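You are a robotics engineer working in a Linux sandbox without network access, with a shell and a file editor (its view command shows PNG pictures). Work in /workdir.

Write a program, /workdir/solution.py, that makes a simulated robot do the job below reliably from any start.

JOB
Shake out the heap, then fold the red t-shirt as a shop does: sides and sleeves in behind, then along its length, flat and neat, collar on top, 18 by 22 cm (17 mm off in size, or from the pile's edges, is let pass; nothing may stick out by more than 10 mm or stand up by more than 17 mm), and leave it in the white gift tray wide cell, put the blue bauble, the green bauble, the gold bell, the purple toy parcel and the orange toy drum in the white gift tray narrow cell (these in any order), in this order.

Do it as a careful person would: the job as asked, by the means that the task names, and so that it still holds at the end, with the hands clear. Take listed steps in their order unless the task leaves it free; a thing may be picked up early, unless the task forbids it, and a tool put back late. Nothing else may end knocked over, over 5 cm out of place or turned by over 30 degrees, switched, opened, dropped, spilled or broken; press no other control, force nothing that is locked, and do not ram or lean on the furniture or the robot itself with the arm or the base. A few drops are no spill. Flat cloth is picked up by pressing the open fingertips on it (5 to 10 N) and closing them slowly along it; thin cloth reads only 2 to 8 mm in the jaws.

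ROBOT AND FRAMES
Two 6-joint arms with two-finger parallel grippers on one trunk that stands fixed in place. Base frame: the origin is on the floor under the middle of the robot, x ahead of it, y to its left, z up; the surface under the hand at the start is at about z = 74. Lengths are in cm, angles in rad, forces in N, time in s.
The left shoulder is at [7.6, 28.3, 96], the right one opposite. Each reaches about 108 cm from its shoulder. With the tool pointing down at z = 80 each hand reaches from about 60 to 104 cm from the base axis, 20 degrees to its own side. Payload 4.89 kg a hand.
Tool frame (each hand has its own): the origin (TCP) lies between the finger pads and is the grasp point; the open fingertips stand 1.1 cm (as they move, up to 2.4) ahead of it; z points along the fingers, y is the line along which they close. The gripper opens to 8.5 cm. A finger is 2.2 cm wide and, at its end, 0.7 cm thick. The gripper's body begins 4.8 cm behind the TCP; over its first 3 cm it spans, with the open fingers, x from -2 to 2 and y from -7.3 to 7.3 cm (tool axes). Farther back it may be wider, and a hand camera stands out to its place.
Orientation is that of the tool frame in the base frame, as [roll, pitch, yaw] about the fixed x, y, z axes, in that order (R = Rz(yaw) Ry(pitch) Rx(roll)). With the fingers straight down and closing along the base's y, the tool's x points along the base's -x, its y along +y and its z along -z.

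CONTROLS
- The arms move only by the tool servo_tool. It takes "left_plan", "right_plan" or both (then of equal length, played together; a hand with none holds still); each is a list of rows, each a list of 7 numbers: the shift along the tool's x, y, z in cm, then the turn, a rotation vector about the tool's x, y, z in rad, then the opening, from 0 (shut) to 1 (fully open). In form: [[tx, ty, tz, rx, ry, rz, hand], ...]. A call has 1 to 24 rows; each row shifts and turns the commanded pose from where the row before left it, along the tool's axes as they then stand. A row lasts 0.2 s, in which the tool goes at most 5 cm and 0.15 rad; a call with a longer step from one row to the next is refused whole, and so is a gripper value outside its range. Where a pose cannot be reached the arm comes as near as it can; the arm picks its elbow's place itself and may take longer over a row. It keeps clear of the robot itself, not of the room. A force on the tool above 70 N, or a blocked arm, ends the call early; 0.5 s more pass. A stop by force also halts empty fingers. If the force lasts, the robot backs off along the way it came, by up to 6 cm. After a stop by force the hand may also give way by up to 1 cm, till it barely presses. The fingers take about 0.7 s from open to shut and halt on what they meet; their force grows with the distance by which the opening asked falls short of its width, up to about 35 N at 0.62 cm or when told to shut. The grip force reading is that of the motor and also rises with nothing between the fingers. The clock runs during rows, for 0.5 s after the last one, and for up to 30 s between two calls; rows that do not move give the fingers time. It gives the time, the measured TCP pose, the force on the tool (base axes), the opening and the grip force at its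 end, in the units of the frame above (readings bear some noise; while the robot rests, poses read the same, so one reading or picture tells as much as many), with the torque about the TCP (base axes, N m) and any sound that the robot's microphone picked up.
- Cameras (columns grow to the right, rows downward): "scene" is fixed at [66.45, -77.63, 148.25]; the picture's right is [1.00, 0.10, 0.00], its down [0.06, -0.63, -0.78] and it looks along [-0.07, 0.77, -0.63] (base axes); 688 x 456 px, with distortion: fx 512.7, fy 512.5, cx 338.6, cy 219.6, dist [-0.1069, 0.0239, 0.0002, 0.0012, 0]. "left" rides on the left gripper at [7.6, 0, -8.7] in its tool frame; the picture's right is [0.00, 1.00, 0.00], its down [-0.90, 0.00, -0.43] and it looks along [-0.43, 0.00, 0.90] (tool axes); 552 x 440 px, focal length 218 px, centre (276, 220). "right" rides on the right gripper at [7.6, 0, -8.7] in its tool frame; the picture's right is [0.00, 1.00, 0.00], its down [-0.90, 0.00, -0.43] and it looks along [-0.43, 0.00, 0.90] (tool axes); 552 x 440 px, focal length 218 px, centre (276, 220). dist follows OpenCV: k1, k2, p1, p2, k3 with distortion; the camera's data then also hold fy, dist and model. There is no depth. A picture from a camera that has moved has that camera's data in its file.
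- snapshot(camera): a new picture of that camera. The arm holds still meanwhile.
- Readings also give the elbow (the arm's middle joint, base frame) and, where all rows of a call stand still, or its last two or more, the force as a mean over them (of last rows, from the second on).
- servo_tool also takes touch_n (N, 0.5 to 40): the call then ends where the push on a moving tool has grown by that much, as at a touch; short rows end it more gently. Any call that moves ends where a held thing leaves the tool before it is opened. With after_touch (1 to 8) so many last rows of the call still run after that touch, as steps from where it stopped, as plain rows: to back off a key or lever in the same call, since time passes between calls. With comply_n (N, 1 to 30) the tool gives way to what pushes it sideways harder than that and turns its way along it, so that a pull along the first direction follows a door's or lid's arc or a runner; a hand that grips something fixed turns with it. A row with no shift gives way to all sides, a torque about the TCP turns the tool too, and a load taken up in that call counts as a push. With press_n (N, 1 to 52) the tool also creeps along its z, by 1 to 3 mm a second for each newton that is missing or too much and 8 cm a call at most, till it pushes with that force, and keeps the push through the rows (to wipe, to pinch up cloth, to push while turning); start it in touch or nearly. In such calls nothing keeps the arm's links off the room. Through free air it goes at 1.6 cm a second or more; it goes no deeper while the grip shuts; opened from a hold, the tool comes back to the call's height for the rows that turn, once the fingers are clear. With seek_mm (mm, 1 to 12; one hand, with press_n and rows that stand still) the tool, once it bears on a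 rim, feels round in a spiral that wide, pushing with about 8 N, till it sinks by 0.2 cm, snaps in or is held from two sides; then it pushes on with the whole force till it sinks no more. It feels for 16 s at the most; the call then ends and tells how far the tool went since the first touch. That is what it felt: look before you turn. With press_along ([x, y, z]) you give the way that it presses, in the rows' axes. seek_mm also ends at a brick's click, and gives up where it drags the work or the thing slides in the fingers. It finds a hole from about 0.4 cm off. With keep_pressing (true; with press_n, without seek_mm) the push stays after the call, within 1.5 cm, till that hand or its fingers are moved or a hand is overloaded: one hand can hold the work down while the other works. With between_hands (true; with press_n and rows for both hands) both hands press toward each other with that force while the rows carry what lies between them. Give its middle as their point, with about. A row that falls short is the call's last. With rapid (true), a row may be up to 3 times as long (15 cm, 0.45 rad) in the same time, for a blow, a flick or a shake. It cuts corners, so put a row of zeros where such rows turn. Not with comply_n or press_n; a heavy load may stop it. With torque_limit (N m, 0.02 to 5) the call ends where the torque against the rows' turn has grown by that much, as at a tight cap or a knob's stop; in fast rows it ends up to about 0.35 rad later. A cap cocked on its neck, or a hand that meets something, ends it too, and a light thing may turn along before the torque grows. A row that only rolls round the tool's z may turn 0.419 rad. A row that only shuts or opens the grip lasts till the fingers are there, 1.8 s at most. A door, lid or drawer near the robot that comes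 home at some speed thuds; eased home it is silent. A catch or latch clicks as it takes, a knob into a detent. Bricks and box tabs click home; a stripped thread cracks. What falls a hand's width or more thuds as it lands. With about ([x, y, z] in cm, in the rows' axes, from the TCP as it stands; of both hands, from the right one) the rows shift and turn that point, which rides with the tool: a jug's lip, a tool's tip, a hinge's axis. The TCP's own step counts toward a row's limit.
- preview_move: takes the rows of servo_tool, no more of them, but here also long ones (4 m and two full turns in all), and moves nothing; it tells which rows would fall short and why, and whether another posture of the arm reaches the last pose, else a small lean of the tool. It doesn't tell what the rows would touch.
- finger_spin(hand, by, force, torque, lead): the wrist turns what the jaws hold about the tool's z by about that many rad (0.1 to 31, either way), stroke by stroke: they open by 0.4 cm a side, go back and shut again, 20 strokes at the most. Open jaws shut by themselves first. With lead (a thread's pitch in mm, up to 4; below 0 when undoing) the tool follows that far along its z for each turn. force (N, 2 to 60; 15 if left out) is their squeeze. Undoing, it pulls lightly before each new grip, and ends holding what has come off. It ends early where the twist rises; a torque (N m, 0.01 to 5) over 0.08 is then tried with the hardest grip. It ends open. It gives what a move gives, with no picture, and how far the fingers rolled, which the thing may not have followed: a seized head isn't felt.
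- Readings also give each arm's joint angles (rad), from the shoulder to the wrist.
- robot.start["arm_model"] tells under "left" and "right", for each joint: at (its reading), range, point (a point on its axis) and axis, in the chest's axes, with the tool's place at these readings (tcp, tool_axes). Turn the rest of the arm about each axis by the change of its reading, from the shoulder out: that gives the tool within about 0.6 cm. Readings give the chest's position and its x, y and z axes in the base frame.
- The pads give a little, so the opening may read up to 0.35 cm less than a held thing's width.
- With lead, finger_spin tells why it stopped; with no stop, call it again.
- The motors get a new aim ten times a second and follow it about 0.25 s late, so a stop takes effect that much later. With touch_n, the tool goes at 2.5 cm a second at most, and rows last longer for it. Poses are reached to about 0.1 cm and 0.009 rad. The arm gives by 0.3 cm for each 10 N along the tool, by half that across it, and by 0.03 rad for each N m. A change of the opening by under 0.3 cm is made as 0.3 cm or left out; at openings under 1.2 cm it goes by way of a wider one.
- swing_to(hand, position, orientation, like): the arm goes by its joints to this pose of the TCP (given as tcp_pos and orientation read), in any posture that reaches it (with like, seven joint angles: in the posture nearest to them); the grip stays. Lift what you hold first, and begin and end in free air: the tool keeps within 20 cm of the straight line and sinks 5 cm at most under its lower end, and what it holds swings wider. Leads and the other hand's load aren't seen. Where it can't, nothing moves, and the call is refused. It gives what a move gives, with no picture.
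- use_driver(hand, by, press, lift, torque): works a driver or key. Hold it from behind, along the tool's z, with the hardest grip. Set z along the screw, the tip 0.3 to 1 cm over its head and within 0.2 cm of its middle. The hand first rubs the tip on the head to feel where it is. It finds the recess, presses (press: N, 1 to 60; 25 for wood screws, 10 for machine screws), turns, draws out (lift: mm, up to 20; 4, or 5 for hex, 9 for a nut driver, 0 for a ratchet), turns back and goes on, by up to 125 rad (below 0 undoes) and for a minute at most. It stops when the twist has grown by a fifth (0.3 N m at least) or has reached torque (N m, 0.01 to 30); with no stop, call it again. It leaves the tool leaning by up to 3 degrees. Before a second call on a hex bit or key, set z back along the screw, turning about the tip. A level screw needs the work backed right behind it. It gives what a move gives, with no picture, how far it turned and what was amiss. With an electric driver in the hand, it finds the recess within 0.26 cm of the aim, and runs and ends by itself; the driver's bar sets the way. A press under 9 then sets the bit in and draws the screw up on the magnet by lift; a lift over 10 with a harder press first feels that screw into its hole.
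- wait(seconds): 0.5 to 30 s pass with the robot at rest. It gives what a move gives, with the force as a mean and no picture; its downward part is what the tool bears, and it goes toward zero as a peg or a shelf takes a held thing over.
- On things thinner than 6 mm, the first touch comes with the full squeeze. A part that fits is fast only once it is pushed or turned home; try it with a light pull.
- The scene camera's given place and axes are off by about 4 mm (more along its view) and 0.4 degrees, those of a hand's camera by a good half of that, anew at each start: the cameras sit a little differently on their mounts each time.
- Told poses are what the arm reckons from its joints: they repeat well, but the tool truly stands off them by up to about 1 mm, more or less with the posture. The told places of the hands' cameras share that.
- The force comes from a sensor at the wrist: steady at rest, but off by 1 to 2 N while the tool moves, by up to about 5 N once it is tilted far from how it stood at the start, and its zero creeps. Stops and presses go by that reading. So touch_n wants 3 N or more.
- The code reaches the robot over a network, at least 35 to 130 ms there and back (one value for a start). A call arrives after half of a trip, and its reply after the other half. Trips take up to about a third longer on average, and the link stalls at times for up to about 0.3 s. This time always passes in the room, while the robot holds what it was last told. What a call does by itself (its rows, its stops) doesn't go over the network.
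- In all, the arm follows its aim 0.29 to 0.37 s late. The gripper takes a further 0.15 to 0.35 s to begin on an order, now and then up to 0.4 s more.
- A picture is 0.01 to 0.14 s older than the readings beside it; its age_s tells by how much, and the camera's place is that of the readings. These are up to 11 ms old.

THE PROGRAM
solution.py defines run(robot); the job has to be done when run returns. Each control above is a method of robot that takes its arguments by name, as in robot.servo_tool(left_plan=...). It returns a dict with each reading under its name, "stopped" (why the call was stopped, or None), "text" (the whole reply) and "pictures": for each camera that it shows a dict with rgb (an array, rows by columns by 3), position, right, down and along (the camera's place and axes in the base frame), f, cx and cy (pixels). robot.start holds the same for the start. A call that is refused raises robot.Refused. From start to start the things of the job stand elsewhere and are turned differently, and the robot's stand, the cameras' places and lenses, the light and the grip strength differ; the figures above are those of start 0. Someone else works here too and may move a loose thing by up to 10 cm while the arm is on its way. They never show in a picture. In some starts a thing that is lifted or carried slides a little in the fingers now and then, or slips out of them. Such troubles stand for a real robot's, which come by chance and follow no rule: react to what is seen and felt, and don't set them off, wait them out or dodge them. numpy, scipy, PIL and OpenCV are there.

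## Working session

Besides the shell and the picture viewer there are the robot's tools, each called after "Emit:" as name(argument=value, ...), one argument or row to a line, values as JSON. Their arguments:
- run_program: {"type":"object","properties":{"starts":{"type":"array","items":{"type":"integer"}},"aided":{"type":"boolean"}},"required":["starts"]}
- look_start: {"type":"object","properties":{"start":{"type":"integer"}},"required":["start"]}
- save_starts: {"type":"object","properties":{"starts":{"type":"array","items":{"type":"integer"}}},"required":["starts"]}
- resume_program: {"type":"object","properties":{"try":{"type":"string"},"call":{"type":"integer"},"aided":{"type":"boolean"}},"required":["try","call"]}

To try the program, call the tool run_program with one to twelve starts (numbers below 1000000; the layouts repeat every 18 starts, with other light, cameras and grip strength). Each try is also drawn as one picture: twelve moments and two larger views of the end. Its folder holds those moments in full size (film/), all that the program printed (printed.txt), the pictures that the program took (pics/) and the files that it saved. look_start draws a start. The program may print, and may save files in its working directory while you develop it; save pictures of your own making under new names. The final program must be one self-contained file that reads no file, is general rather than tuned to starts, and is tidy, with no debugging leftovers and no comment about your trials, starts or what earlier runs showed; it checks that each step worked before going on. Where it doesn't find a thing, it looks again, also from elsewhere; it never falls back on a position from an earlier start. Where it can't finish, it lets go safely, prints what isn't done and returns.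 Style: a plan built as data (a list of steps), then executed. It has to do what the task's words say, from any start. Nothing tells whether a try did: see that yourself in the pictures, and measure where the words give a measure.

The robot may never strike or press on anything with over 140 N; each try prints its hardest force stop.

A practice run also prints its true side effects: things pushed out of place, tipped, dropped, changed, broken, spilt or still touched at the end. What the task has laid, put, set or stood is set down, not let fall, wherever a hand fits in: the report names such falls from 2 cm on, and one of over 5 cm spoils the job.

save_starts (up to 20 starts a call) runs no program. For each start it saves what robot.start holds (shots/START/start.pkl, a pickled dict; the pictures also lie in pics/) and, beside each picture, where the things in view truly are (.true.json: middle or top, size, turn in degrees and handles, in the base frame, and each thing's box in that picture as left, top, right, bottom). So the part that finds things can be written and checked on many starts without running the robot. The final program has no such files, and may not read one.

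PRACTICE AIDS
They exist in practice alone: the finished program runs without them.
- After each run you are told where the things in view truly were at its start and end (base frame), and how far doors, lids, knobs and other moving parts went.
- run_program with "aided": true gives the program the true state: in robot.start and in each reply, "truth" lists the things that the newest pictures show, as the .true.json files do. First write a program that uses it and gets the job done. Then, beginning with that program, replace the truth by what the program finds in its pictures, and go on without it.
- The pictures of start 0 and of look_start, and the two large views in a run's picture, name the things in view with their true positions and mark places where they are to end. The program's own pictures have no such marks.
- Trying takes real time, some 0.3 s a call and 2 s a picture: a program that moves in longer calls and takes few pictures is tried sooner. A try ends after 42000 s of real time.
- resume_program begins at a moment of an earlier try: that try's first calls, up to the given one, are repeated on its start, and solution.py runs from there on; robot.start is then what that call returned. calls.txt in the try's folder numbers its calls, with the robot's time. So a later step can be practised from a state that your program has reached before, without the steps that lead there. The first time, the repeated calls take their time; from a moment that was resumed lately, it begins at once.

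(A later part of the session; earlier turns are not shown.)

Emit:
run_program(
  starts=[0,2,3,8,10,11,6,13,15,16,12,17],
  aided=true,
)

```text
start 0: the program ran to its end; ended at 201 s after 96 calls; force stops 0; side effects: none; picture: runs/051_start0/film.png
truly, at the start (base frame, cm): white gift tray wide cell top [56.0, 23.6, 74.4], turned -90.0 degrees; red t-shirt middle [50.0, -19.2, 77.6], its own corners (two of the hem, then the upper outer ends) [[43.8, -19.6, 74.1], [49.0, -19.1, 74.1], [53.7, -28.8, 74.1], [45.5, -12.3, 74.1]], the middle of its top edge [56.6, -20.7, 75.0], 18% lying open; blue bauble middle [37.0, 11.4, 76.5], turned -86.0 degrees; white gift tray narrow cell top [56.0, 8.6, 74.4], turned -90.0 degrees; green bauble middle [37.4, 5.4, 76.5], turned -86.0 degrees; gold bell middle [36.7, 17.4, 75.9], turned -86.0 degrees; purple toy parcel middle [36.3, 23.4, 75.8], turned -80.0 degrees; orange toy drum middle [35.9, 29.4, 75.7], turned -86.0 degrees; white gift tray middle [56.0, 20.5, 76.0], turned -90.0 degrees; trimmings card middle [36.7, 17.4, 74.4], turned -86.0 degrees; checked tea towel middle [89.7, 12.1, 76.9], its own corners [[81.0, 22.6, 76.1], [88.7, 21.5, 74.1], [95.7, 1.6, 74.2], [83.9, 17.1, 80.3]], 16% lying open
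truly, at the end (base frame, cm): white gift tray wide cell top [56.0, 23.6, 74.4], turned -90.0 degrees; red t-shirt middle [53.2, 23.4, 75.7], its own corners (two of the hem, then the upper outer ends) [[64.2, 30.2, 74.9], [65.5, 18.4, 75.4], [55.5, 28.9, 75.9], [54.7, 16.4, 75.7]], the middle of its top edge [63.8, 22.2, 75.3], 28% lying open; blue bauble middle [37.0, 11.4, 76.5], turned -86.0 degrees; white gift tray narrow cell top [56.0, 8.6, 74.4], turned -90.0 degrees; green bauble middle [37.4, 5.4, 76.5], turned -86.0 degrees; gold bell middle [36.7, 17.4, 75.9], turned -86.0 degrees; purple toy parcel middle [36.3, 23.4, 75.8], turned -80.0 degrees; orange toy drum middle [35.9, 29.4, 75.7], turned -86.0 degrees; white gift tray middle [56.0, 20.5, 76.0], turned -90.0 degrees; trimmings card middle [36.7, 17.4, 74.4], turned -86.0 degrees; checked tea towel middle [89.7, 12.1, 76.9], its own corners [[81.0, 22.6, 76.1], [88.7, 21.5, 74.1], [95.7, 1.6, 74.2], [83.9, 17.1, 80.3]], 16% lying open; short yellow candle middle [36.0, -59.5, 75.8], turned -90.0 degrees; shirt carton middle [86.9, -27.2, 76.5], turned -101.0 degrees
   2 s  Done: find the mat.
   2 s  Done: set0.
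  61 s  Done: shake out the heap0.
  91 s  Done: spread the shirt0.
 116 s  Done: fold the left side in0.
 144 s  Done: fold the right side in0.
The pile is 18.8 to 21.2 cm wide, 22.0 cm long and 3.5 cm high; its edges stick out by 1.3 cm, the hem by -0.6 cm, and it stands up by 1.0 cm.
 199 s  Could not fold it into the wide cell0: the pile is off in size.
Not done: fold it into the wide cell0.

start 2: the program ran to its end; ended at 317 s after 148 calls; force stops 0; side effects: none; picture: runs/051_start2/film.png
truly, at the start (base frame, cm): white gift tray wide cell top [56.0, 23.6, 74.4], turned -90.0 degrees; red t-shirt middle [50.0, -19.2, 77.6], its own corners (two of the hem, then the upper outer ends) [[43.8, -19.6, 74.1], [49.0, -19.1, 74.1], [53.7, -28.8, 74.1], [45.5, -12.3, 74.1]], the middle of its top edge [56.6, -20.7, 75.0], 18% lying open; blue bauble middle [37.3, 15.1, 76.5], turned -88.0 degrees; white gift tray narrow cell top [56.0, 8.6, 74.4], turned -90.0 degrees; green bauble middle [37.5, 9.1, 76.5], turned -88.0 degrees; gold bell middle [37.2, 21.1, 75.9], turned -88.0 degrees; purple toy parcel middle [37.0, 27.1, 75.8], turned -82.0 degrees; orange toy drum middle [36.8, 33.1, 75.7], turned -88.0 degrees; white gift tray middle [56.0, 20.5, 76.0], turned -90.0 degrees; trimmings card middle [37.2, 21.1, 74.4], turned -88.0 degrees
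truly, at the end (base frame, cm): white gift tray wide cell top [56.0, 23.6, 74.4], turned -90.0 degrees; red t-shirt middle [53.6, 24.0, 76.0], its own corners (two of the hem, then the upper outer ends) [[63.3, 25.4, 74.8], [65.5, 20.0, 75.7], [54.7, 30.5, 76.3], [57.7, 23.7, 76.4]], the middle of its top edge [63.8, 22.7, 75.5], 24% lying open; blue bauble middle [37.3, 15.1, 76.5], turned -88.0 degrees; white gift tray narrow cell top [56.0, 8.6, 74.4], turned -90.0 degrees; green bauble middle [37.5, 9.1, 76.5], turned -88.0 degrees; gold bell middle [37.2, 21.1, 75.9], turned -88.0 degrees; purple toy parcel middle [37.0, 27.1, 75.8], turned -82.0 degrees; orange toy drum middle [36.8, 33.1, 75.7], turned -88.0 degrees; white gift tray middle [56.0, 20.5, 76.0], turned -90.0 degrees; trimmings card middle [37.2, 21.1, 74.4], turned -88.0 degrees; checked tea towel middle [89.7, 12.1, 76.9], its own corners [[81.0, 22.6, 76.1], [88.7, 21.5, 74.1], [95.7, 1.6, 74.2], [83.9, 17.1, 80.3]], 16% lying open; short yellow candle middle [36.0, -59.5, 75.8], turned -90.0 degrees; shirt carton middle [87.1, -27.9, 76.5], turned -84.0 degrees
   3 s  Done: find the mat.
   3 s  Done: set0.
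 122 s  Done: shake out the heap0.
 217 s  Done: spread the shirt0.
 237 s  Done: fold the left side in0.
 263 s  Done: fold the right side in0.
The cloth hides the tray; going by the look just before.
The pile is 17.8 to 17.9 cm wide, 21.5 cm long and 4.0 cm high; its edges stick out by 0.7 cm, the hem by -0.4 cm, and it stands up by 1.2 cm.
 315 s  Done: fold it into the wide cell0.
All steps are done.

start 3: the program ran to its end; ended at 273 s after 123 calls; force stops 0; side effects: none; picture: runs/051_start3/film.png
truly, at the start (base frame, cm): white gift tray wide cell top [66.0, 23.6, 74.4], turned -90.0 degrees; red t-shirt middle [60.0, -19.2, 77.6], its own corners (two of the hem, then the upper outer ends) [[53.8, -19.6, 74.1], [59.0, -19.2, 74.1], [63.7, -28.8, 74.1], [55.5, -12.4, 74.1]], the middle of its top edge [66.6, -20.7, 75.0], 18% lying open; blue bauble middle [45.8, 10.3, 76.5], turned -86.0 degrees; white gift tray narrow cell top [66.0, 8.6, 74.4], turned -90.0 degrees; green bauble middle [46.2, 4.3, 76.5], turned -86.0 degrees; gold bell middle [45.4, 16.3, 75.9], turned -86.0 degrees; purple toy parcel middle [45.0, 22.3, 75.8], turned -80.0 degrees; orange toy drum middle [44.6, 28.2, 75.7], turned -86.0 degrees; white gift tray middle [66.0, 20.5, 76.0], turned -90.0 degrees; trimmings card middle [45.4, 16.3, 74.4], turned -86.0 degrees
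truly, at the end (base frame, cm): white gift tray wide cell top [66.0, 23.6, 74.4], turned -90.0 degrees; red t-shirt middle [63.2, 24.1, 75.8], its own corners (two of the hem, then the upper outer ends) [[73.5, 24.6, 75.6], [75.2, 18.7, 75.8], [65.5, 29.5, 76.0], [67.3, 18.6, 75.6]], the middle of its top edge [73.3, 26.0, 76.7], 26% lying open; blue bauble middle [45.8, 10.3, 76.5], turned -86.0 degrees; white gift tray narrow cell top [66.0, 8.6, 74.4], turned -90.0 degrees; green bauble middle [46.2, 4.3, 76.5], turned -86.0 degrees; gold bell middle [45.4, 16.3, 75.9], turned -86.0 degrees; purple toy parcel middle [45.0, 22.3, 75.8], turned -80.0 degrees; orange toy drum middle [44.6, 28.2, 75.7], turned -86.0 degrees; white gift tray middle [66.0, 20.5, 76.0], turned -90.0 degrees; trimmings card middle [45.4, 16.3, 74.4], turned -86.0 degrees; checked tea towel middle [99.7, 12.1, 76.9], its own corners [[91.0, 22.5, 76.1], [98.7, 21.5, 74.1], [105.7, 1.5, 74.2], [93.9, 17.1, 80.3]], 16% lying open; short yellow candle middle [46.0, -59.5, 75.8], turned -90.0 degrees; shirt carton middle [94.5, -36.5, 76.5], turned -100.0 degrees; short red candle middle [46.0, -66.0, 75.8], turned -90.0 degrees
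   4 s  Done: find the mat.
   4 s  Done: set0.
  64 s  Done: shake out the heap0.
 160 s  Done: spread the shirt0.
 188 s  Done: fold the left side in0.
 214 s  Done: fold the right side in0.
The cloth hides the tray; going by the look just before.
The pile is 17.6 to 18.1 cm wide, 22.0 cm long and 3.8 cm high; its edges stick out by 0.3 cm, the hem by -0.4 cm, and it stands up by 1.1 cm.
 270 s  Done: fold it into the wide cell0.
All steps are done.

start 8: the program ran to its end; ended at 254 s after 122 calls; force stops 0; side effects: none; picture: runs/051_start8/film.png
truly, at the start (base frame, cm): white gift tray wide cell top [56.0, 23.6, 74.4], turned -90.0 degrees; red t-shirt middle [50.0, -19.2, 77.6], its own corners (two of the hem, then the upper outer ends) [[43.8, -19.6, 74.1], [49.0, -19.1, 74.1], [53.7, -28.8, 74.1], [45.5, -12.3, 74.1]], the middle of its top edge [56.6, -20.7, 75.0], 18% lying open; blue bauble middle [36.0, 20.1, 76.5], turned -85.0 degrees; white gift tray narrow cell top [56.0, 8.6, 74.4], turned -90.0 degrees; green bauble middle [36.5, 14.1, 76.5], turned -85.0 degrees; gold bell middle [35.5, 26.1, 75.9], turned -85.0 degrees; purple toy parcel middle [34.9, 32.0, 75.8], turned -79.0 degrees; orange toy drum middle [34.4, 38.0, 75.7], turned -85.0 degrees; white gift tray middle [56.0, 20.5, 76.0], turned -90.0 degrees
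truly, at the end (base frame, cm): white gift tray wide cell top [56.0, 23.6, 74.4], turned -90.0 degrees; red t-shirt middle [53.3, 23.9, 76.0], its own corners (two of the hem, then the upper outer ends) [[63.1, 34.3, 76.7], [60.7, 19.3, 75.1], [56.4, 28.2, 77.5], [57.0, 16.3, 76.4]], the middle of its top edge [64.0, 23.6, 74.6], 26% lying open; blue bauble middle [36.0, 20.1, 76.5], turned -85.0 degrees; white gift tray narrow cell top [56.0, 8.6, 74.4], turned -90.0 degrees; green bauble middle [36.5, 14.1, 76.5], turned -85.0 degrees; gold bell middle [35.5, 26.1, 75.9], turned -85.0 degrees; purple toy parcel middle [34.9, 32.0, 75.8], turned -79.0 degrees; orange toy drum middle [34.4, 38.0, 75.7], turned -85.0 degrees; white gift tray middle [56.0, 20.5, 76.0], turned -90.0 degrees; trimmings card middle [35.5, 26.1, 74.4], turned -85.0 degrees; checked tea towel middle [89.7, 12.1, 76.9], its own corners [[81.0, 22.6, 76.1], [88.7, 21.5, 74.1], [95.7, 1.6, 74.2], [83.9, 17.1, 80.3]], 16% lying open; short yellow candle middle [36.0, -59.5, 75.8], turned -90.0 degrees; shirt carton middle [84.6, -31.8, 76.5], turned -58.0 degrees
   3 s  Done: find the mat.
   3 s  Done: set0.
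  55 s  Done: shake out the heap0.
 150 s  Done: spread the shirt0.
 175 s  Done: fold the left side in0.
 200 s  Done: fold the right side in0.
The cloth hides the tray; going by the look just before.
The pile is 17.7 to 20.4 cm wide, 22.9 cm long and 4.1 cm high; its edges stick out by 1.7 cm, the hem by -0.8 cm, and it stands up by 1.1 cm.
 252 s  Could not fold it into the wide cell0: the pile is off in size.
Not done: fold it into the wide cell0.

start 10: the program ran to its end; ended at 263 s after 124 calls; force stops 0; side effects: none; picture: runs/051_start10/film.png
truly, at the start (base frame, cm): white gift tray wide cell top [56.0, 28.6, 74.4], turned -90.0 degrees; red t-shirt middle [50.0, -14.2, 77.6], its own corners (two of the hem, then the upper outer ends) [[43.8, -14.6, 74.1], [49.1, -14.1, 74.1], [53.7, -23.8, 74.1], [45.5, -7.3, 74.1]], the middle of its top edge [56.6, -15.7, 75.0], 18% lying open; blue bauble middle [35.8, 16.5, 76.5], turned -93.0 degrees; white gift tray narrow cell top [56.0, 13.6, 74.4], turned -90.0 degrees; green bauble middle [35.5, 10.5, 76.5], turned -93.0 degrees; gold bell middle [36.1, 22.5, 75.9], turned -93.0 degrees; purple toy parcel middle [36.4, 28.5, 75.8], turned -87.0 degrees; orange toy drum middle [36.7, 34.4, 75.7], turned -93.0 degrees; white gift tray middle [56.0, 25.5, 76.0], turned -90.0 degrees; trimmings card middle [36.1, 22.5, 74.4], turned -93.0 degrees
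truly, at the end (base frame, cm): white gift tray wide cell top [56.0, 28.7, 74.4], turned -90.0 degrees; red t-shirt middle [53.6, 28.6, 75.8], its own corners (two of the hem, then the upper outer ends) [[65.0, 34.9, 75.5], [65.2, 23.7, 75.5], [55.8, 34.8, 76.1], [56.9, 22.5, 75.7]], the middle of its top edge [64.3, 28.2, 75.9], 26% lying open; blue bauble middle [35.8, 16.5, 76.5], turned -93.0 degrees; white gift tray narrow cell top [56.0, 13.6, 74.4], turned -90.0 degrees; green bauble middle [35.5, 10.5, 76.5], turned -93.0 degrees; gold bell middle [36.1, 22.5, 75.9], turned -93.0 degrees; purple toy parcel middle [36.4, 28.5, 75.8], turned -87.0 degrees; orange toy drum middle [36.7, 34.4, 75.7], turned -93.0 degrees; white gift tray middle [56.0, 25.5, 76.0], turned -90.0 degrees; trimmings card middle [36.1, 22.5, 74.4], turned -93.0 degrees; checked tea towel middle [89.7, 17.1, 76.9], its own corners [[81.0, 27.6, 76.1], [88.7, 26.6, 74.1], [95.7, 6.6, 74.2], [83.9, 22.2, 80.3]], 16% lying open; short yellow candle middle [36.0, -54.5, 75.8], turned -90.0 degrees; shirt carton middle [87.6, -30.3, 76.5], turned -84.0 degrees
   2 s  Done: find the mat.
   2 s  Done: set0.
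  62 s  Done: shake out the heap0.
 158 s  Done: spread the shirt0.
 185 s  Done: fold the left side in0.
 209 s  Done: fold the right side in0.
The pile is 18.2 to 20.2 cm wide, 21.8 cm long and 3.6 cm high; its edges stick out by 1.2 cm, the hem by -0.4 cm, and it stands up by 0.9 cm.
 260 s  Could not fold it into the wide cell0: the pile is off in size.
Not done: fold it into the wide cell0.

start 11: the program ran to its end; ended at 272 s after 126 calls; force stops 0; side effects: none; picture: runs/051_start11/film.png
truly, at the start (base frame, cm): white gift tray wide cell top [51.0, 8.6, 74.4], turned -90.0 degrees; red t-shirt middle [44.0, -35.8, 77.6], its own corners (two of the hem, then the upper outer ends) [[50.2, -35.4, 74.1], [44.9, -35.9, 74.1], [40.3, -26.2, 74.1], [48.5, -42.7, 74.1]], the middle of its top edge [37.4, -34.3, 75.0], 18% lying open; blue bauble middle [31.2, -3.8, 76.5], turned -94.0 degrees; white gift tray narrow cell top [51.0, -6.4, 74.4], turned -90.0 degrees; green bauble middle [30.8, -9.8, 76.5], turned -94.0 degrees; gold bell middle [31.6, 2.2, 75.9], turned -94.0 degrees; purple toy parcel middle [32.0, 8.2, 75.8], turned -88.0 degrees; orange toy drum middle [32.3, 14.2, 75.7], turned -94.0 degrees; white gift tray middle [51.0, 5.5, 76.0], turned -90.0 degrees; checked tea towel middle [84.7, -2.9, 76.9], its own corners [[76.0, 7.6, 76.1], [83.7, 6.6, 74.1], [90.7, -13.4, 74.2], [78.9, 2.2, 80.3]], 16% lying open; shirt carton middle [81.3, -44.5, 76.5], turned -100.0 degrees; trimmings card middle [31.6, 2.2, 74.4], turned -94.0 degrees
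truly, at the end (base frame, cm): white gift tray wide cell top [51.0, 8.6, 74.4], turned -90.0 degrees; red t-shirt middle [47.7, 8.5, 76.1], its own corners (two of the hem, then the upper outer ends) [[56.6, 10.4, 74.9], [54.6, 8.9, 75.2], [51.3, 10.9, 78.3], [50.2, 8.0, 76.8]], the middle of its top edge [57.7, 7.5, 74.6], 25% lying open; blue bauble middle [31.2, -3.8, 76.5], turned -94.0 degrees; white gift tray narrow cell top [51.0, -6.4, 74.4], turned -90.0 degrees; green bauble middle [30.8, -9.8, 76.5], turned -94.0 degrees; gold bell middle [31.6, 2.2, 75.9], turned -94.0 degrees; purple toy parcel middle [32.0, 8.2, 75.8], turned -88.0 degrees; orange toy drum middle [32.3, 14.2, 75.7], turned -94.0 degrees; white gift tray middle [51.0, 5.5, 76.0], turned -90.0 degrees; trimmings card middle [31.6, 2.2, 74.4], turned -94.0 degrees; checked tea towel middle [84.7, -2.9, 76.9], its own corners [[76.0, 7.6, 76.1], [83.7, 6.6, 74.1], [90.7, -13.4, 74.2], [78.9, 2.2, 80.3]], 16% lying open; short yellow candle middle [31.0, -74.5, 75.8], turned -90.0 degrees; shirt carton middle [81.3, -44.5, 76.5], turned -100.0 degrees
   2 s  Done: find the mat.
   2 s  Done: set0.
  66 s  Done: shake out the heap0.
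 166 s  Done: spread the shirt0.
 191 s  Done: fold the left side in0.
 218 s  Done: fold the right side in0.
The pile is 17.3 to 17.7 cm wide, 21.7 cm long and 4.4 cm high; its edges stick out by 0.7 cm, the hem by -1.0 cm, and it stands up by 1.3 cm.
 270 s  Done: fold it into the wide cell0.
All steps are done.

start 6: the program ran to its end; ended at 210 s after 95 calls; force stops 0; side effects: none; picture: runs/051_start6/film.png
truly, at the start (base frame, cm): white gift tray wide cell top [56.0, 18.6, 74.4], turned -90.0 degrees; red t-shirt middle [50.0, -24.2, 77.6], its own corners (two of the hem, then the upper outer ends) [[43.8, -24.6, 74.1], [49.0, -24.1, 74.1], [53.7, -33.8, 74.1], [45.5, -17.3, 74.1]], the middle of its top edge [56.6, -25.7, 75.0], 18% lying open; blue bauble middle [36.1, 12.8, 76.5], turned -81.0 degrees; white gift tray narrow cell top [56.0, 3.6, 74.4], turned -90.0 degrees; green bauble middle [37.1, 6.8, 76.5], turned -81.0 degrees; gold bell middle [35.1, 18.7, 75.9], turned -81.0 degrees; purple toy parcel middle [34.1, 24.6, 75.8], turned -75.0 degrees; orange toy drum middle [33.1, 30.5, 75.7], turned -81.0 degrees; white gift tray middle [56.0, 15.5, 76.0], turned -90.0 degrees
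truly, at the end (base frame, cm): white gift tray wide cell top [56.0, 18.6, 74.4], turned -90.0 degrees; red t-shirt middle [53.0, 18.7, 76.1], its own corners (two of the hem, then the upper outer ends) [[62.0, 21.2, 74.6], [62.4, 18.4, 75.8], [55.4, 23.3, 77.5], [56.7, 15.4, 75.7]], the middle of its top edge [63.7, 18.7, 75.4], 23% lying open; blue bauble middle [36.1, 12.8, 76.5], turned -81.0 degrees; white gift tray narrow cell top [56.0, 3.6, 74.4], turned -90.0 degrees; green bauble middle [37.1, 6.8, 76.5], turned -81.0 degrees; gold bell middle [35.1, 18.7, 75.9], turned -81.0 degrees; purple toy parcel middle [34.1, 24.6, 75.8], turned -75.0 degrees; orange toy drum middle [33.1, 30.5, 75.7], turned -81.0 degrees; white gift tray middle [56.0, 15.5, 76.0], turned -90.0 degrees; trimmings card middle [35.1, 18.7, 74.4], turned -81.0 degrees; checked tea towel middle [89.7, 7.1, 76.9], its own corners [[81.0, 17.6, 76.1], [88.7, 16.5, 74.1], [95.7, -3.4, 74.2], [83.9, 12.1, 80.3]], 16% lying open; short yellow candle middle [36.0, -64.5, 75.8], turned -90.0 degrees; shirt carton middle [86.8, -32.0, 76.5], turned -87.0 degrees
   2 s  Done: find the mat.
   2 s  Done: set0.
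  63 s  Done: shake out the heap0.
 100 s  Done: spread the shirt0.
 126 s  Done: fold the left side in0.
 152 s  Done: fold the right side in0.
The pile is 17.0 to 17.6 cm wide, 21.6 cm long and 4.7 cm high; its edges stick out by 0.8 cm, the hem by -0.3 cm, and it stands up by 1.5 cm.
 207 s  Done: fold it into the wide cell0.
All steps are done.

start 13: the program ran to its end; ended at 271 s after 130 calls; force stops 0; side effects: none; picture: runs/051_start13/film.png
truly, at the start (base frame, cm): white gift tray wide cell top [66.0, 8.6, 74.4], turned -90.0 degrees; red t-shirt middle [59.0, -35.9, 77.6], its own corners (two of the hem, then the upper outer ends) [[65.2, -35.4, 74.1], [59.9, -35.9, 74.1], [55.3, -26.2, 74.1], [63.4, -42.7, 74.1]], the middle of its top edge [52.4, -34.4, 75.0], 18% lying open; blue bauble middle [47.4, 3.2, 76.5], turned -91.0 degrees; white gift tray narrow cell top [66.0, -6.4, 74.4], turned -90.0 degrees; green bauble middle [47.3, -2.8, 76.5], turned -91.0 degrees; gold bell middle [47.5, 9.2, 75.9], turned -91.0 degrees; purple toy parcel middle [47.6, 15.2, 75.8], turned -85.0 degrees; orange toy drum middle [47.6, 21.2, 75.7], turned -91.0 degrees; trimmings card middle [47.5, 9.2, 74.4], turned -91.0 degrees; white gift tray middle [66.0, 5.5, 76.0], turned -90.0 degrees
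truly, at the end (base frame, cm): white gift tray wide cell top [66.0, 8.6, 74.4], turned -90.0 degrees; red t-shirt middle [63.7, 9.2, 76.2], its own corners (two of the hem, then the upper outer ends) [[73.5, 12.7, 74.6], [73.8, 8.6, 75.4], [68.4, 13.6, 76.9], [66.0, 3.1, 75.3]], the middle of its top edge [74.6, 9.4, 74.8], 24% lying open; blue bauble middle [47.4, 3.2, 76.5], turned -91.0 degrees; white gift tray narrow cell top [66.0, -6.4, 74.4], turned -90.0 degrees; green bauble middle [47.3, -2.8, 76.5], turned -91.0 degrees; gold bell middle [47.5, 9.2, 75.9], turned -91.0 degrees; purple toy parcel middle [47.6, 15.2, 75.8], turned -85.0 degrees; orange toy drum middle [47.6, 21.2, 75.7], turned -91.0 degrees; white gift tray middle [66.0, 5.5, 76.0], turned -90.0 degrees; trimmings card middle [47.5, 9.2, 74.4], turned -91.0 degrees; checked tea towel middle [99.7, -2.9, 76.9], its own corners [[91.0, 7.5, 76.1], [98.7, 6.5, 74.1], [105.7, -13.5, 74.2], [93.9, 2.1, 80.3]], 16% lying open; short yellow candle middle [46.0, -74.5, 75.8], turned -90.0 degrees; shirt carton middle [95.0, -44.1, 76.5], turned -75.0 degrees; short red candle middle [46.0, -81.0, 75.8], turned -90.0 degrees
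   4 s  Done: find the mat.
   4 s  Done: set0.
  67 s  Done: shake out the heap0.
 164 s  Done: spread the shirt0.
 190 s  Done: fold the left side in0.
 215 s  Done: fold the right side in0.
The pile is 16.4 to 16.8 cm wide, 21.0 cm long and 4.4 cm high; its edges stick out by 0.3 cm, the hem by -1.0 cm, and it stands up by 1.2 cm.
 268 s  Done: fold it into the wide cell0.
All steps are done.

start 15: the program ran to its end; ended at 442 s after 203 calls; force stops 0; side effects: none; picture: runs/051_start15/film.png
truly, at the start (base frame, cm): white gift tray wide cell top [51.0, 8.6, 74.4], turned -90.0 degrees; red t-shirt middle [44.0, -35.8, 77.6], its own corners (two of the hem, then the upper outer ends) [[50.2, -35.4, 74.1], [44.9, -35.9, 74.1], [40.3, -26.2, 74.1], [48.5, -42.7, 74.1]], the middle of its top edge [37.4, -34.3, 75.0], 18% lying open; blue bauble middle [30.2, -2.4, 76.5], turned -95.0 degrees; white gift tray narrow cell top [51.0, -6.4, 74.4], turned -90.0 degrees; green bauble middle [29.6, -8.4, 76.5], turned -95.0 degrees; gold bell middle [30.7, 3.5, 75.9], turned -95.0 degrees; purple toy parcel middle [31.3, 9.5, 75.8], turned -89.0 degrees; orange toy drum middle [31.8, 15.5, 75.7], turned -95.0 degrees; white gift tray middle [51.0, 5.5, 76.0], turned -90.0 degrees; checked tea towel middle [84.7, -2.9, 76.9], its own corners [[76.0, 7.6, 76.1], [83.7, 6.6, 74.1], [90.7, -13.4, 74.2], [78.9, 2.2, 80.3]], 16% lying open; trimmings card middle [30.7, 3.5, 74.4], turned -95.0 degrees; shirt carton middle [78.5, -49.3, 76.5], turned -91.0 degrees
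truly, at the end (base frame, cm): white gift tray wide cell top [51.0, 8.6, 74.4], turned -90.0 degrees; red t-shirt middle [53.5, 9.4, 75.8], its own corners (two of the hem, then the upper outer ends) [[41.0, 4.7, 75.3], [42.8, 12.4, 74.6], [50.3, 5.5, 75.7], [52.7, 15.9, 76.6]], the middle of its top edge [43.3, 9.4, 75.7], 25% lying open; blue bauble middle [30.2, -2.4, 76.5], turned -95.0 degrees; white gift tray narrow cell top [51.0, -6.4, 74.4], turned -90.0 degrees; green bauble middle [29.6, -8.4, 76.5], turned -95.0 degrees; gold bell middle [30.7, 3.5, 75.9], turned -95.0 degrees; purple toy parcel middle [31.3, 9.5, 75.8], turned -89.0 degrees; orange toy drum middle [31.8, 15.5, 75.7], turned -95.0 degrees; white gift tray middle [51.0, 5.5, 76.0], turned -90.0 degrees; trimmings card middle [30.7, 3.5, 74.4], turned -95.0 degrees; checked tea towel middle [84.7, -2.9, 76.9], its own corners [[76.0, 7.6, 76.1], [83.7, 6.6, 74.1], [90.7, -13.4, 74.2], [78.9, 2.2, 80.3]], 16% lying open; shirt carton middle [78.6, -49.3, 76.5], turned -91.0 degrees; short yellow candle middle [31.0, -74.5, 75.8], turned -90.0 degrees
   2 s  Done: find the mat.
   2 s  Done: set0.
 123 s  Done: shake out the heap0.
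 332 s  Done: spread the shirt0.
 361 s  Done: fold the left side in0.
 388 s  Done: fold the right side in0.
The pile is 17.3 to 17.7 cm wide, 21.5 cm long and 3.7 cm high; its edges stick out by 0.6 cm, the hem by -0.3 cm, and it stands up by 1.0 cm.
 440 s  Done: fold it into the wide cell0.
All steps are done.

start 16: the program ran to its end; ended at 259 s after 122 calls; force stops 0; side effects: none; picture: runs/051_start16/film.png
truly, at the start (base frame, cm): white gift tray wide cell top [56.0, 13.6, 74.4], turned -90.0 degrees; red t-shirt middle [49.0, -30.9, 77.6], its own corners (two of the hem, then the upper outer ends) [[55.2, -30.4, 74.1], [49.9, -30.9, 74.1], [45.3, -21.2, 74.1], [53.4, -37.7, 74.1]], the middle of its top edge [42.4, -29.4, 75.0], 18% lying open; blue bauble middle [37.3, 11.5, 76.5], turned -90.0 degrees; white gift tray narrow cell top [56.0, -1.4, 74.4], turned -90.0 degrees; green bauble middle [37.2, 5.5, 76.5], turned -90.0 degrees; gold bell middle [37.3, 17.5, 75.9], turned -90.0 degrees; purple toy parcel middle [37.4, 23.5, 75.8], turned -84.0 degrees; orange toy drum middle [37.4, 29.5, 75.7], turned -90.0 degrees; white gift tray middle [56.0, 10.5, 76.0], turned -90.0 degrees; trimmings card middle [37.3, 17.5, 74.4], turned -90.0 degrees; shirt carton middle [83.6, -45.5, 76.5], turned -74.0 degrees; checked tea towel middle [89.7, 2.1, 76.9], its own corners [[81.0, 12.6, 76.1], [88.7, 11.5, 74.1], [95.7, -8.4, 74.2], [83.9, 7.1, 80.3]], 16% lying open
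truly, at the end (base frame, cm): white gift tray wide cell top [56.0, 13.6, 74.4], turned -90.0 degrees; red t-shirt middle [53.4, 13.1, 76.0], its own corners (two of the hem, then the upper outer ends) [[65.5, 12.7, 75.0], [62.2, 9.2, 77.1], [55.2, 19.9, 76.1], [56.0, 6.5, 75.4]], the middle of its top edge [63.8, 13.7, 76.3], 23% lying open; blue bauble middle [37.3, 11.5, 76.5], turned -90.0 degrees; white gift tray narrow cell top [56.0, -1.4, 74.4], turned -90.0 degrees; green bauble middle [37.2, 5.5, 76.5], turned -90.0 degrees; gold bell middle [37.3, 17.5, 75.9], turned -90.0 degrees; purple toy parcel middle [37.4, 23.5, 75.8], turned -84.0 degrees; orange toy drum middle [37.4, 29.5, 75.7], turned -90.0 degrees; white gift tray middle [56.0, 10.5, 76.0], turned -90.0 degrees; trimmings card middle [37.3, 17.5, 74.4], turned -90.0 degrees; checked tea towel middle [89.7, 2.1, 76.9], its own corners [[81.0, 12.6, 76.1], [88.7, 11.5, 74.1], [95.7, -8.4, 74.2], [83.9, 7.1, 80.3]], 16% lying open; shirt carton middle [83.6, -45.5, 76.5], turned -74.0 degrees; short yellow candle middle [36.0, -69.5, 75.8], turned -90.0 degrees
   2 s  Done: find the mat.
   2 s  Done: set0.
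  60 s  Done: shake out the heap0.
 158 s  Done: spread the shirt0.
 184 s  Done: fold the left side in0.
 206 s  Done: fold the right side in0.
The pile is 15.9 to 16.5 cm wide, 22.0 cm long and 3.7 cm high; its edges stick out by 0.4 cm, the hem by -0.1 cm, and it stands up by 0.6 cm.
 257 s  Could not fold it into the wide cell0: the pile is off in size.
Not done: fold it into the wide cell0.

start 12: the program ran to its end; ended at 266 s after 126 calls; force stops 0; side effects: none; picture: runs/051_start12/film.png
truly, at the start (base frame, cm): white gift tray wide cell top [66.0, 23.6, 74.4], turned -90.0 degrees; red t-shirt middle [59.0, -20.9, 77.6], its own corners (two of the hem, then the upper outer ends) [[65.2, -20.4, 74.1], [59.9, -20.9, 74.1], [55.3, -11.2, 74.1], [63.4, -27.7, 74.1]], the middle of its top edge [52.4, -19.4, 75.0], 18% lying open; blue bauble middle [46.2, 11.7, 76.5], turned -92.0 degrees; white gift tray narrow cell top [66.0, 8.6, 74.4], turned -90.0 degrees; green bauble middle [46.0, 5.7, 76.5], turned -92.0 degrees; gold bell middle [46.5, 17.7, 75.9], turned -92.0 degrees; purple toy parcel middle [46.8, 23.7, 75.8], turned -86.0 degrees; orange toy drum middle [47.0, 29.7, 75.7], turned -92.0 degrees; white gift tray middle [66.0, 20.5, 76.0], turned -90.0 degrees; trimmings card middle [46.5, 17.7, 74.4], turned -92.0 degrees
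truly, at the end (base frame, cm): white gift tray wide cell top [66.0, 23.6, 74.4], turned -90.0 degrees; red t-shirt middle [63.6, 23.6, 76.0], its own corners (two of the hem, then the upper outer ends) [[69.7, 24.2, 76.0], [75.4, 19.6, 75.8], [65.6, 28.5, 77.5], [66.8, 25.2, 75.5]], the middle of its top edge [73.9, 21.6, 75.9], 26% lying open; blue bauble middle [46.2, 11.7, 76.5], turned -92.0 degrees; white gift tray narrow cell top [66.0, 8.6, 74.4], turned -90.0 degrees; green bauble middle [46.0, 5.7, 76.5], turned -92.0 degrees; gold bell middle [46.5, 17.7, 75.9], turned -92.0 degrees; purple toy parcel middle [46.8, 23.7, 75.8], turned -86.0 degrees; orange toy drum middle [47.0, 29.7, 75.7], turned -92.0 degrees; white gift tray middle [66.0, 20.5, 76.0], turned -90.0 degrees; trimmings card middle [46.5, 17.7, 74.4], turned -92.0 degrees; checked tea towel middle [99.7, 12.1, 76.9], its own corners [[91.0, 22.5, 76.1], [98.7, 21.5, 74.1], [105.7, 1.5, 74.2], [93.9, 17.1, 80.3]], 16% lying open; short yellow candle middle [46.0, -59.5, 75.8], turned -90.0 degrees; shirt carton middle [95.5, -34.2, 76.5], turned -97.0 degrees
   4 s  Done: find the mat.
   4 s  Done: set0.
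  64 s  Done: shake out the heap0.
 161 s  Done: spread the shirt0.
 182 s  Done: fold the left side in0.
 208 s  Done: fold the right side in0.
The pile is 17.9 to 18.5 cm wide, 21.9 cm long and 4.3 cm high; its edges stick out by 1.2 cm, the hem by 0.1 cm, and it stands up by 1.3 cm.
 264 s  Could not fold it into the wide cell0: something sticks out of the pile.
Not done: fold it into the wide cell0.

start 17: the program ran to its end; ended at 186 s after 84 calls; force stops 0; side effects: none; picture: runs/051_start17/film.png
truly, at the start (base frame, cm): white gift tray wide cell top [66.0, 13.6, 74.4], turned -90.0 degrees; red t-shirt middle [60.0, -29.2, 77.6], its own corners (two of the hem, then the upper outer ends) [[53.8, -29.6, 74.1], [59.0, -29.2, 74.1], [63.7, -38.8, 74.1], [55.5, -22.4, 74.1]], the middle of its top edge [66.6, -30.7, 75.0], 18% lying open; blue bauble middle [45.8, 1.7, 76.5], turned -94.0 degrees; white gift tray narrow cell top [66.0, -1.4, 74.4], turned -90.0 degrees; green bauble middle [45.5, -4.3, 76.5], turned -94.0 degrees; gold bell middle [46.2, 7.7, 75.9], turned -94.0 degrees; purple toy parcel middle [46.6, 13.6, 75.8], turned -88.0 degrees; orange toy drum middle [47.0, 19.6, 75.7], turned -94.0 degrees; white gift tray middle [66.0, 10.5, 76.0], turned -90.0 degrees; trimmings card middle [46.2, 7.7, 74.4], turned -94.0 degrees
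truly, at the end (base frame, cm): white gift tray wide cell top [66.0, 13.6, 74.4], turned -90.0 degrees; red t-shirt middle [63.1, 13.2, 75.7], its own corners (two of the hem, then the upper outer ends) [[74.5, 20.3, 75.4], [73.6, 8.9, 75.7], [65.8, 18.0, 75.8], [64.4, 6.7, 75.3]], the middle of its top edge [73.6, 12.7, 75.0], 26% lying open; blue bauble middle [45.8, 1.7, 76.5], turned -94.0 degrees; white gift tray narrow cell top [66.0, -1.4, 74.4], turned -90.0 degrees; green bauble middle [45.5, -4.3, 76.5], turned -94.0 degrees; gold bell middle [46.2, 7.7, 75.9], turned -94.0 degrees; purple toy parcel middle [46.6, 13.6, 75.8], turned -88.0 degrees; orange toy drum middle [47.0, 19.6, 75.7], turned -94.0 degrees; white gift tray middle [66.0, 10.5, 76.0], turned -90.0 degrees; trimmings card middle [46.2, 7.7, 74.4], turned -94.0 degrees; shirt carton middle [94.9, -44.4, 76.5], turned -71.0 degrees; short yellow candle middle [46.0, -69.5, 75.8], turned -90.0 degrees
   4 s  Done: find the mat.
   4 s  Done: set0.
  57 s  Done: shake out the heap0.
  94 s  Done: spread the shirt0.
 122 s  Done: fold the left side in0.
 148 s  Done: fold the right side in0.
 184 s  Could not fold it into the wide cell0: the left hand stopped 4 cm short (stopped in row 4 (left hand): the held thing left the tool; the commanded pose is now the measured one).
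Not done: fold it into the wide cell0.
```

```bash
cd /workdir; cat dev/final.sh; wc -l src/*.py; tail -40 runs/051_start17/log.txt; ls runs/051_start17
```

```text
cd /workdir/src; cat a_arms.py b_see.py c_cloth.py d_trinkets.py z_main.py | grep -v '#D$' > ../solution.py; python3 -c "import ast;ast.parse(open('/workdir/solution.py').read())"; wc ../solution.py
   221 src/a_arms.py
   438 src/b_see.py
   445 src/c_cloth.py
   209 src/d_trinkets.py
    20 src/dbg.py
     3 src/p_full.py
    21 src/p_trink.py
    29 src/x_batch.py
    17 src/x_cycles.py
    44 src/x_hang.py
   122 src/x_last.py
    28 src/x_prev.py
    45 src/x_relay.py
    87 src/x_side.py
    16 src/x_top.py
    31 src/x_u.py
    60 src/z_main.py
  1836 total
mat 42.0 80.8 -65.6 -8.4 False
mat 42.1 82.7 -65.6 -8.6 True
X 17 0 {'SPLAY': 0.26}
     TRUE [[53.8, -29.6, 74.1], [59.0, -29.2, 74.1], [63.7, -38.8, 74.1], [55.5, -22.4, 74.1]] neck [66.6, -30.7, 75.0] top 86.2 open 0.18 corners [[57.4, -39.7, 74.8], [69.2, -34.9, 77.1], [62.9, -20.1, 74.2], [51.7, -23.5, 75.1]] c [60.0, -29.2, 77.6]
   pinch t=15/75 l[71.6, 10.0, 104.0] F[0, 1, -1] o=8.52 g=0 r[64.4, -38.4, 76.6] F[1, 0, 6] o=0.45 g=20
     TRUE [[58.8, -20.4, 84.7], [64.0, -19.3, 100.2], [60.1, -16.3, 131.5], [58.3, -9.6, 87.3]] neck [55.0, -18.5, 110.6] top 133.2 open 0.09 corners [[60.3, -21.7, 87.2], [66.1, -6.4, 91.0], [58.5, -8.3, 90.2], [54.7, -20.6, 115.5]] c [59.8, -13.4, 106.9]
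end [56.9, -17.4] [-0.34, 0.94]
   pinch t=37/482 l[57.6, -19.5, 76.7] F[-1, 1, 6] o=0.33 g=20 r[60.3, -62.6, 85.4] F[0, 0, 0] o=0.45 g=20
     pulls [0.5, 0.6, 0.75, 1.3, 2.25]
   taut t=46/637 l[54.2, -12.9, 120.1] F[0, -2, 0] o=0.33 g=20 r[54.1, -61.4, 120.4] F[0, 2, 0] o=0.39 g=20
   laid t=51/713 l[76.9, -13.3, 78.0] F[0, -2, -1] o=0.33 g=20 r[76.8, -61.9, 77.9] F[0, 2, 0] o=0.39 g=20
     TRUE [[49.7, -22.0, 74.8], [48.3, -52.0, 74.2], [75.8, -62.6, 74.7], [77.9, -15.0, 74.8]] neck [68.9, -38.8, 74.7] top 76.4 open 0.72 corners [[77.3, -63.4, 75.5], [78.7, -14.3, 75.6], [49.7, -22.0, 74.8], [48.3, -52.1, 75.3]] c [68.4, -38.8, 74.5]
drape t=57 apart 48.29 trail -1 match 0.95 [-0.01, 11.68, -1.66, -0.06, -0.82] flat False print 2.04 {'hem': 2, 'sleeves': 2}
round hem 
   pinch t=73/879 l[52.1, -23.5, 76.7] F[-1, 1, 7] o=0.51 g=3 r[50.5, -51.1, 76.7] F[-1, 0, 6] o=0.27 g=7
     pulls [0.6, 1.05, 0.9, 1.6]
   taut t=82/1016 l[67.1, -22.3, 119.7] F[0, -2, 1] o=0.33 g=19 r[68.1, -52.3, 120.2] F[0, 1, 0] o=0.24 g=7
   laid t=88/1116 l[43.5, -19.1, 77.7] F[1, -1, -2] o=0.27 g=20 r[43.4, -49.4, 77.8] F[-1, 1, 1] o=0.24 g=6
     TRUE [[39.3, -18.9, 74.9], [39.9, -50.2, 74.2], [71.1, -50.2, 74.1], [71.2, -17.8, 74.1]] neck [81.3, -34.5, 74.2] top 76.7 open 0.93 corners [[39.9, -50.2, 74.2], [75.9, -52.7, 74.8], [75.3, -15.2, 75.1], [39.3, -18.9, 74.9]] c [61.6, -34.4, 74.4]
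drape t=94 apart 30.01 trail 1.0 match 0.95 [3.13, -44.06, 0.87, 0.01, -2.57] flat True print 66.64 {'hem': 2, 'sleeves': 2}
lay len 42.7 collar err 0.13 widths 32.3 32.1 down [-1.0, 0.02] neck off 0.13 star v 10.95
   pinch t=109/1259 l[41.6, -25.5, 76.7] F[0, 0, 6] o=0.39 g=6 r[78.8, -26.2, 76.6] F[1, 0, 6] o=0.39 g=6
     drag 9.63 before 4.13
     TRUE [[38.8, -17.1, 74.1], [40.0, -40.0, 74.3], [72.5, -47.3, 74.7], [72.2, -28.8, 74.9]] neck [81.7, -23.8, 74.2] top 76.3 open 0.76 corners [[71.8, -48.4, 75.5], [81.1, -16.2, 75.5], [39.9, -13.9, 74.3], [40.0, -40.0, 74.3]] c [62.0, -27.0, 74.6]
fold t=122 left edge range 0.8 0.56 widths 28.6 31.7 24.8 25.2 25.6 neck to edge 8.62 len 43.42 0.22 star v 10.75
   pinch t=136/1549 l[42.0, -32.0, 76.8] F[0, -1, 6] o=0.48 g=3 r[79.4, -32.8, 76.6] F[-1, 0, 8] o=0.33 g=7
     drag 0.0 before 0.0
     TRUE [[39.5, -18.1, 74.2], [40.6, -25.2, 74.2], [73.8, -19.6, 74.9], [72.7, -31.8, 74.1]] neck [81.8, -24.9, 74.2] top 76.4 open 0.49 corners [[81.0, -34.0, 74.2], [81.7, -16.9, 74.9], [40.3, -14.8, 75.2], [40.1, -32.5, 75.2]] c [62.4, -24.7, 74.8]
fold t=148 right edge range 1.1 0.48 widths 17.3 16.9 16.7 16.7 17.0 neck to edge 8.51 len 43.58 0.11 star v 10.73
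tray [66.3, 10.45, -0.0] 0.75 0.8799999952316284
   pinch t=161/1844 l[62.9, -19.4, 77.1] F[2, -2, 10] o=0.93 g=19 r[62.6, -30.0, 77.0] F[0, 2, 10] o=0.87 g=20
   hung t=166/1990 l[75.4, 19.6, 107.1] F[1, -2, -1] o=0.84 g=17 r[75.3, 7.6, 107.0] F[-2, 1, 0] o=0.87 g=21
     TRUE [[72.8, 19.5, 84.9], [73.0, 11.2, 85.8], [76.5, 17.7, 96.5], [76.4, 7.0, 97.5]] neck [76.1, 12.1, 89.2] top 108.2 open 0.1 corners [[72.0, 6.2, 86.1], [81.5, 5.7, 91.7], [78.8, 19.4, 91.6], [68.9, 20.9, 86.3]] c [75.2, 13.3, 98.2]
tray again [66.0, 10.25, -0.0] 0.5400000214576721 0.7200000286102295
   laid t=170/2127 l[57.8, 19.2, 78.7] F[1, -2, 1] o=0.84 g=18 r[57.6, 7.8, 78.7] F[-1, 0, 2] o=0.87 g=20
   STOP stopped in row 4 (left hand): the held thing left the tool; the commanded pose is now the measured one
   SHORT t=184/2287 l[56.8, 10.5, 83.3] F[0, 0, 0] o=2.01 g=0 r[63.7, -43.0, 106.1] F[0, 0, 0] o=8.52 g=0
     want [56.8, 13.57, 81.4] []
TROUBLE t=184 fold it into the wide cell0 the left hand stopped 4 cm short (stopped in row 4 (left hand): the held thing left the tool; the commanded pose is now the measured one)
END t=186 ['fold it into the wide cell0']
calls.txt
dbg_01.png
dbg_02.png
dbg_03.png
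dbg_04.png
film
film.png
log.txt
pics
printed.txt
solution.py
```

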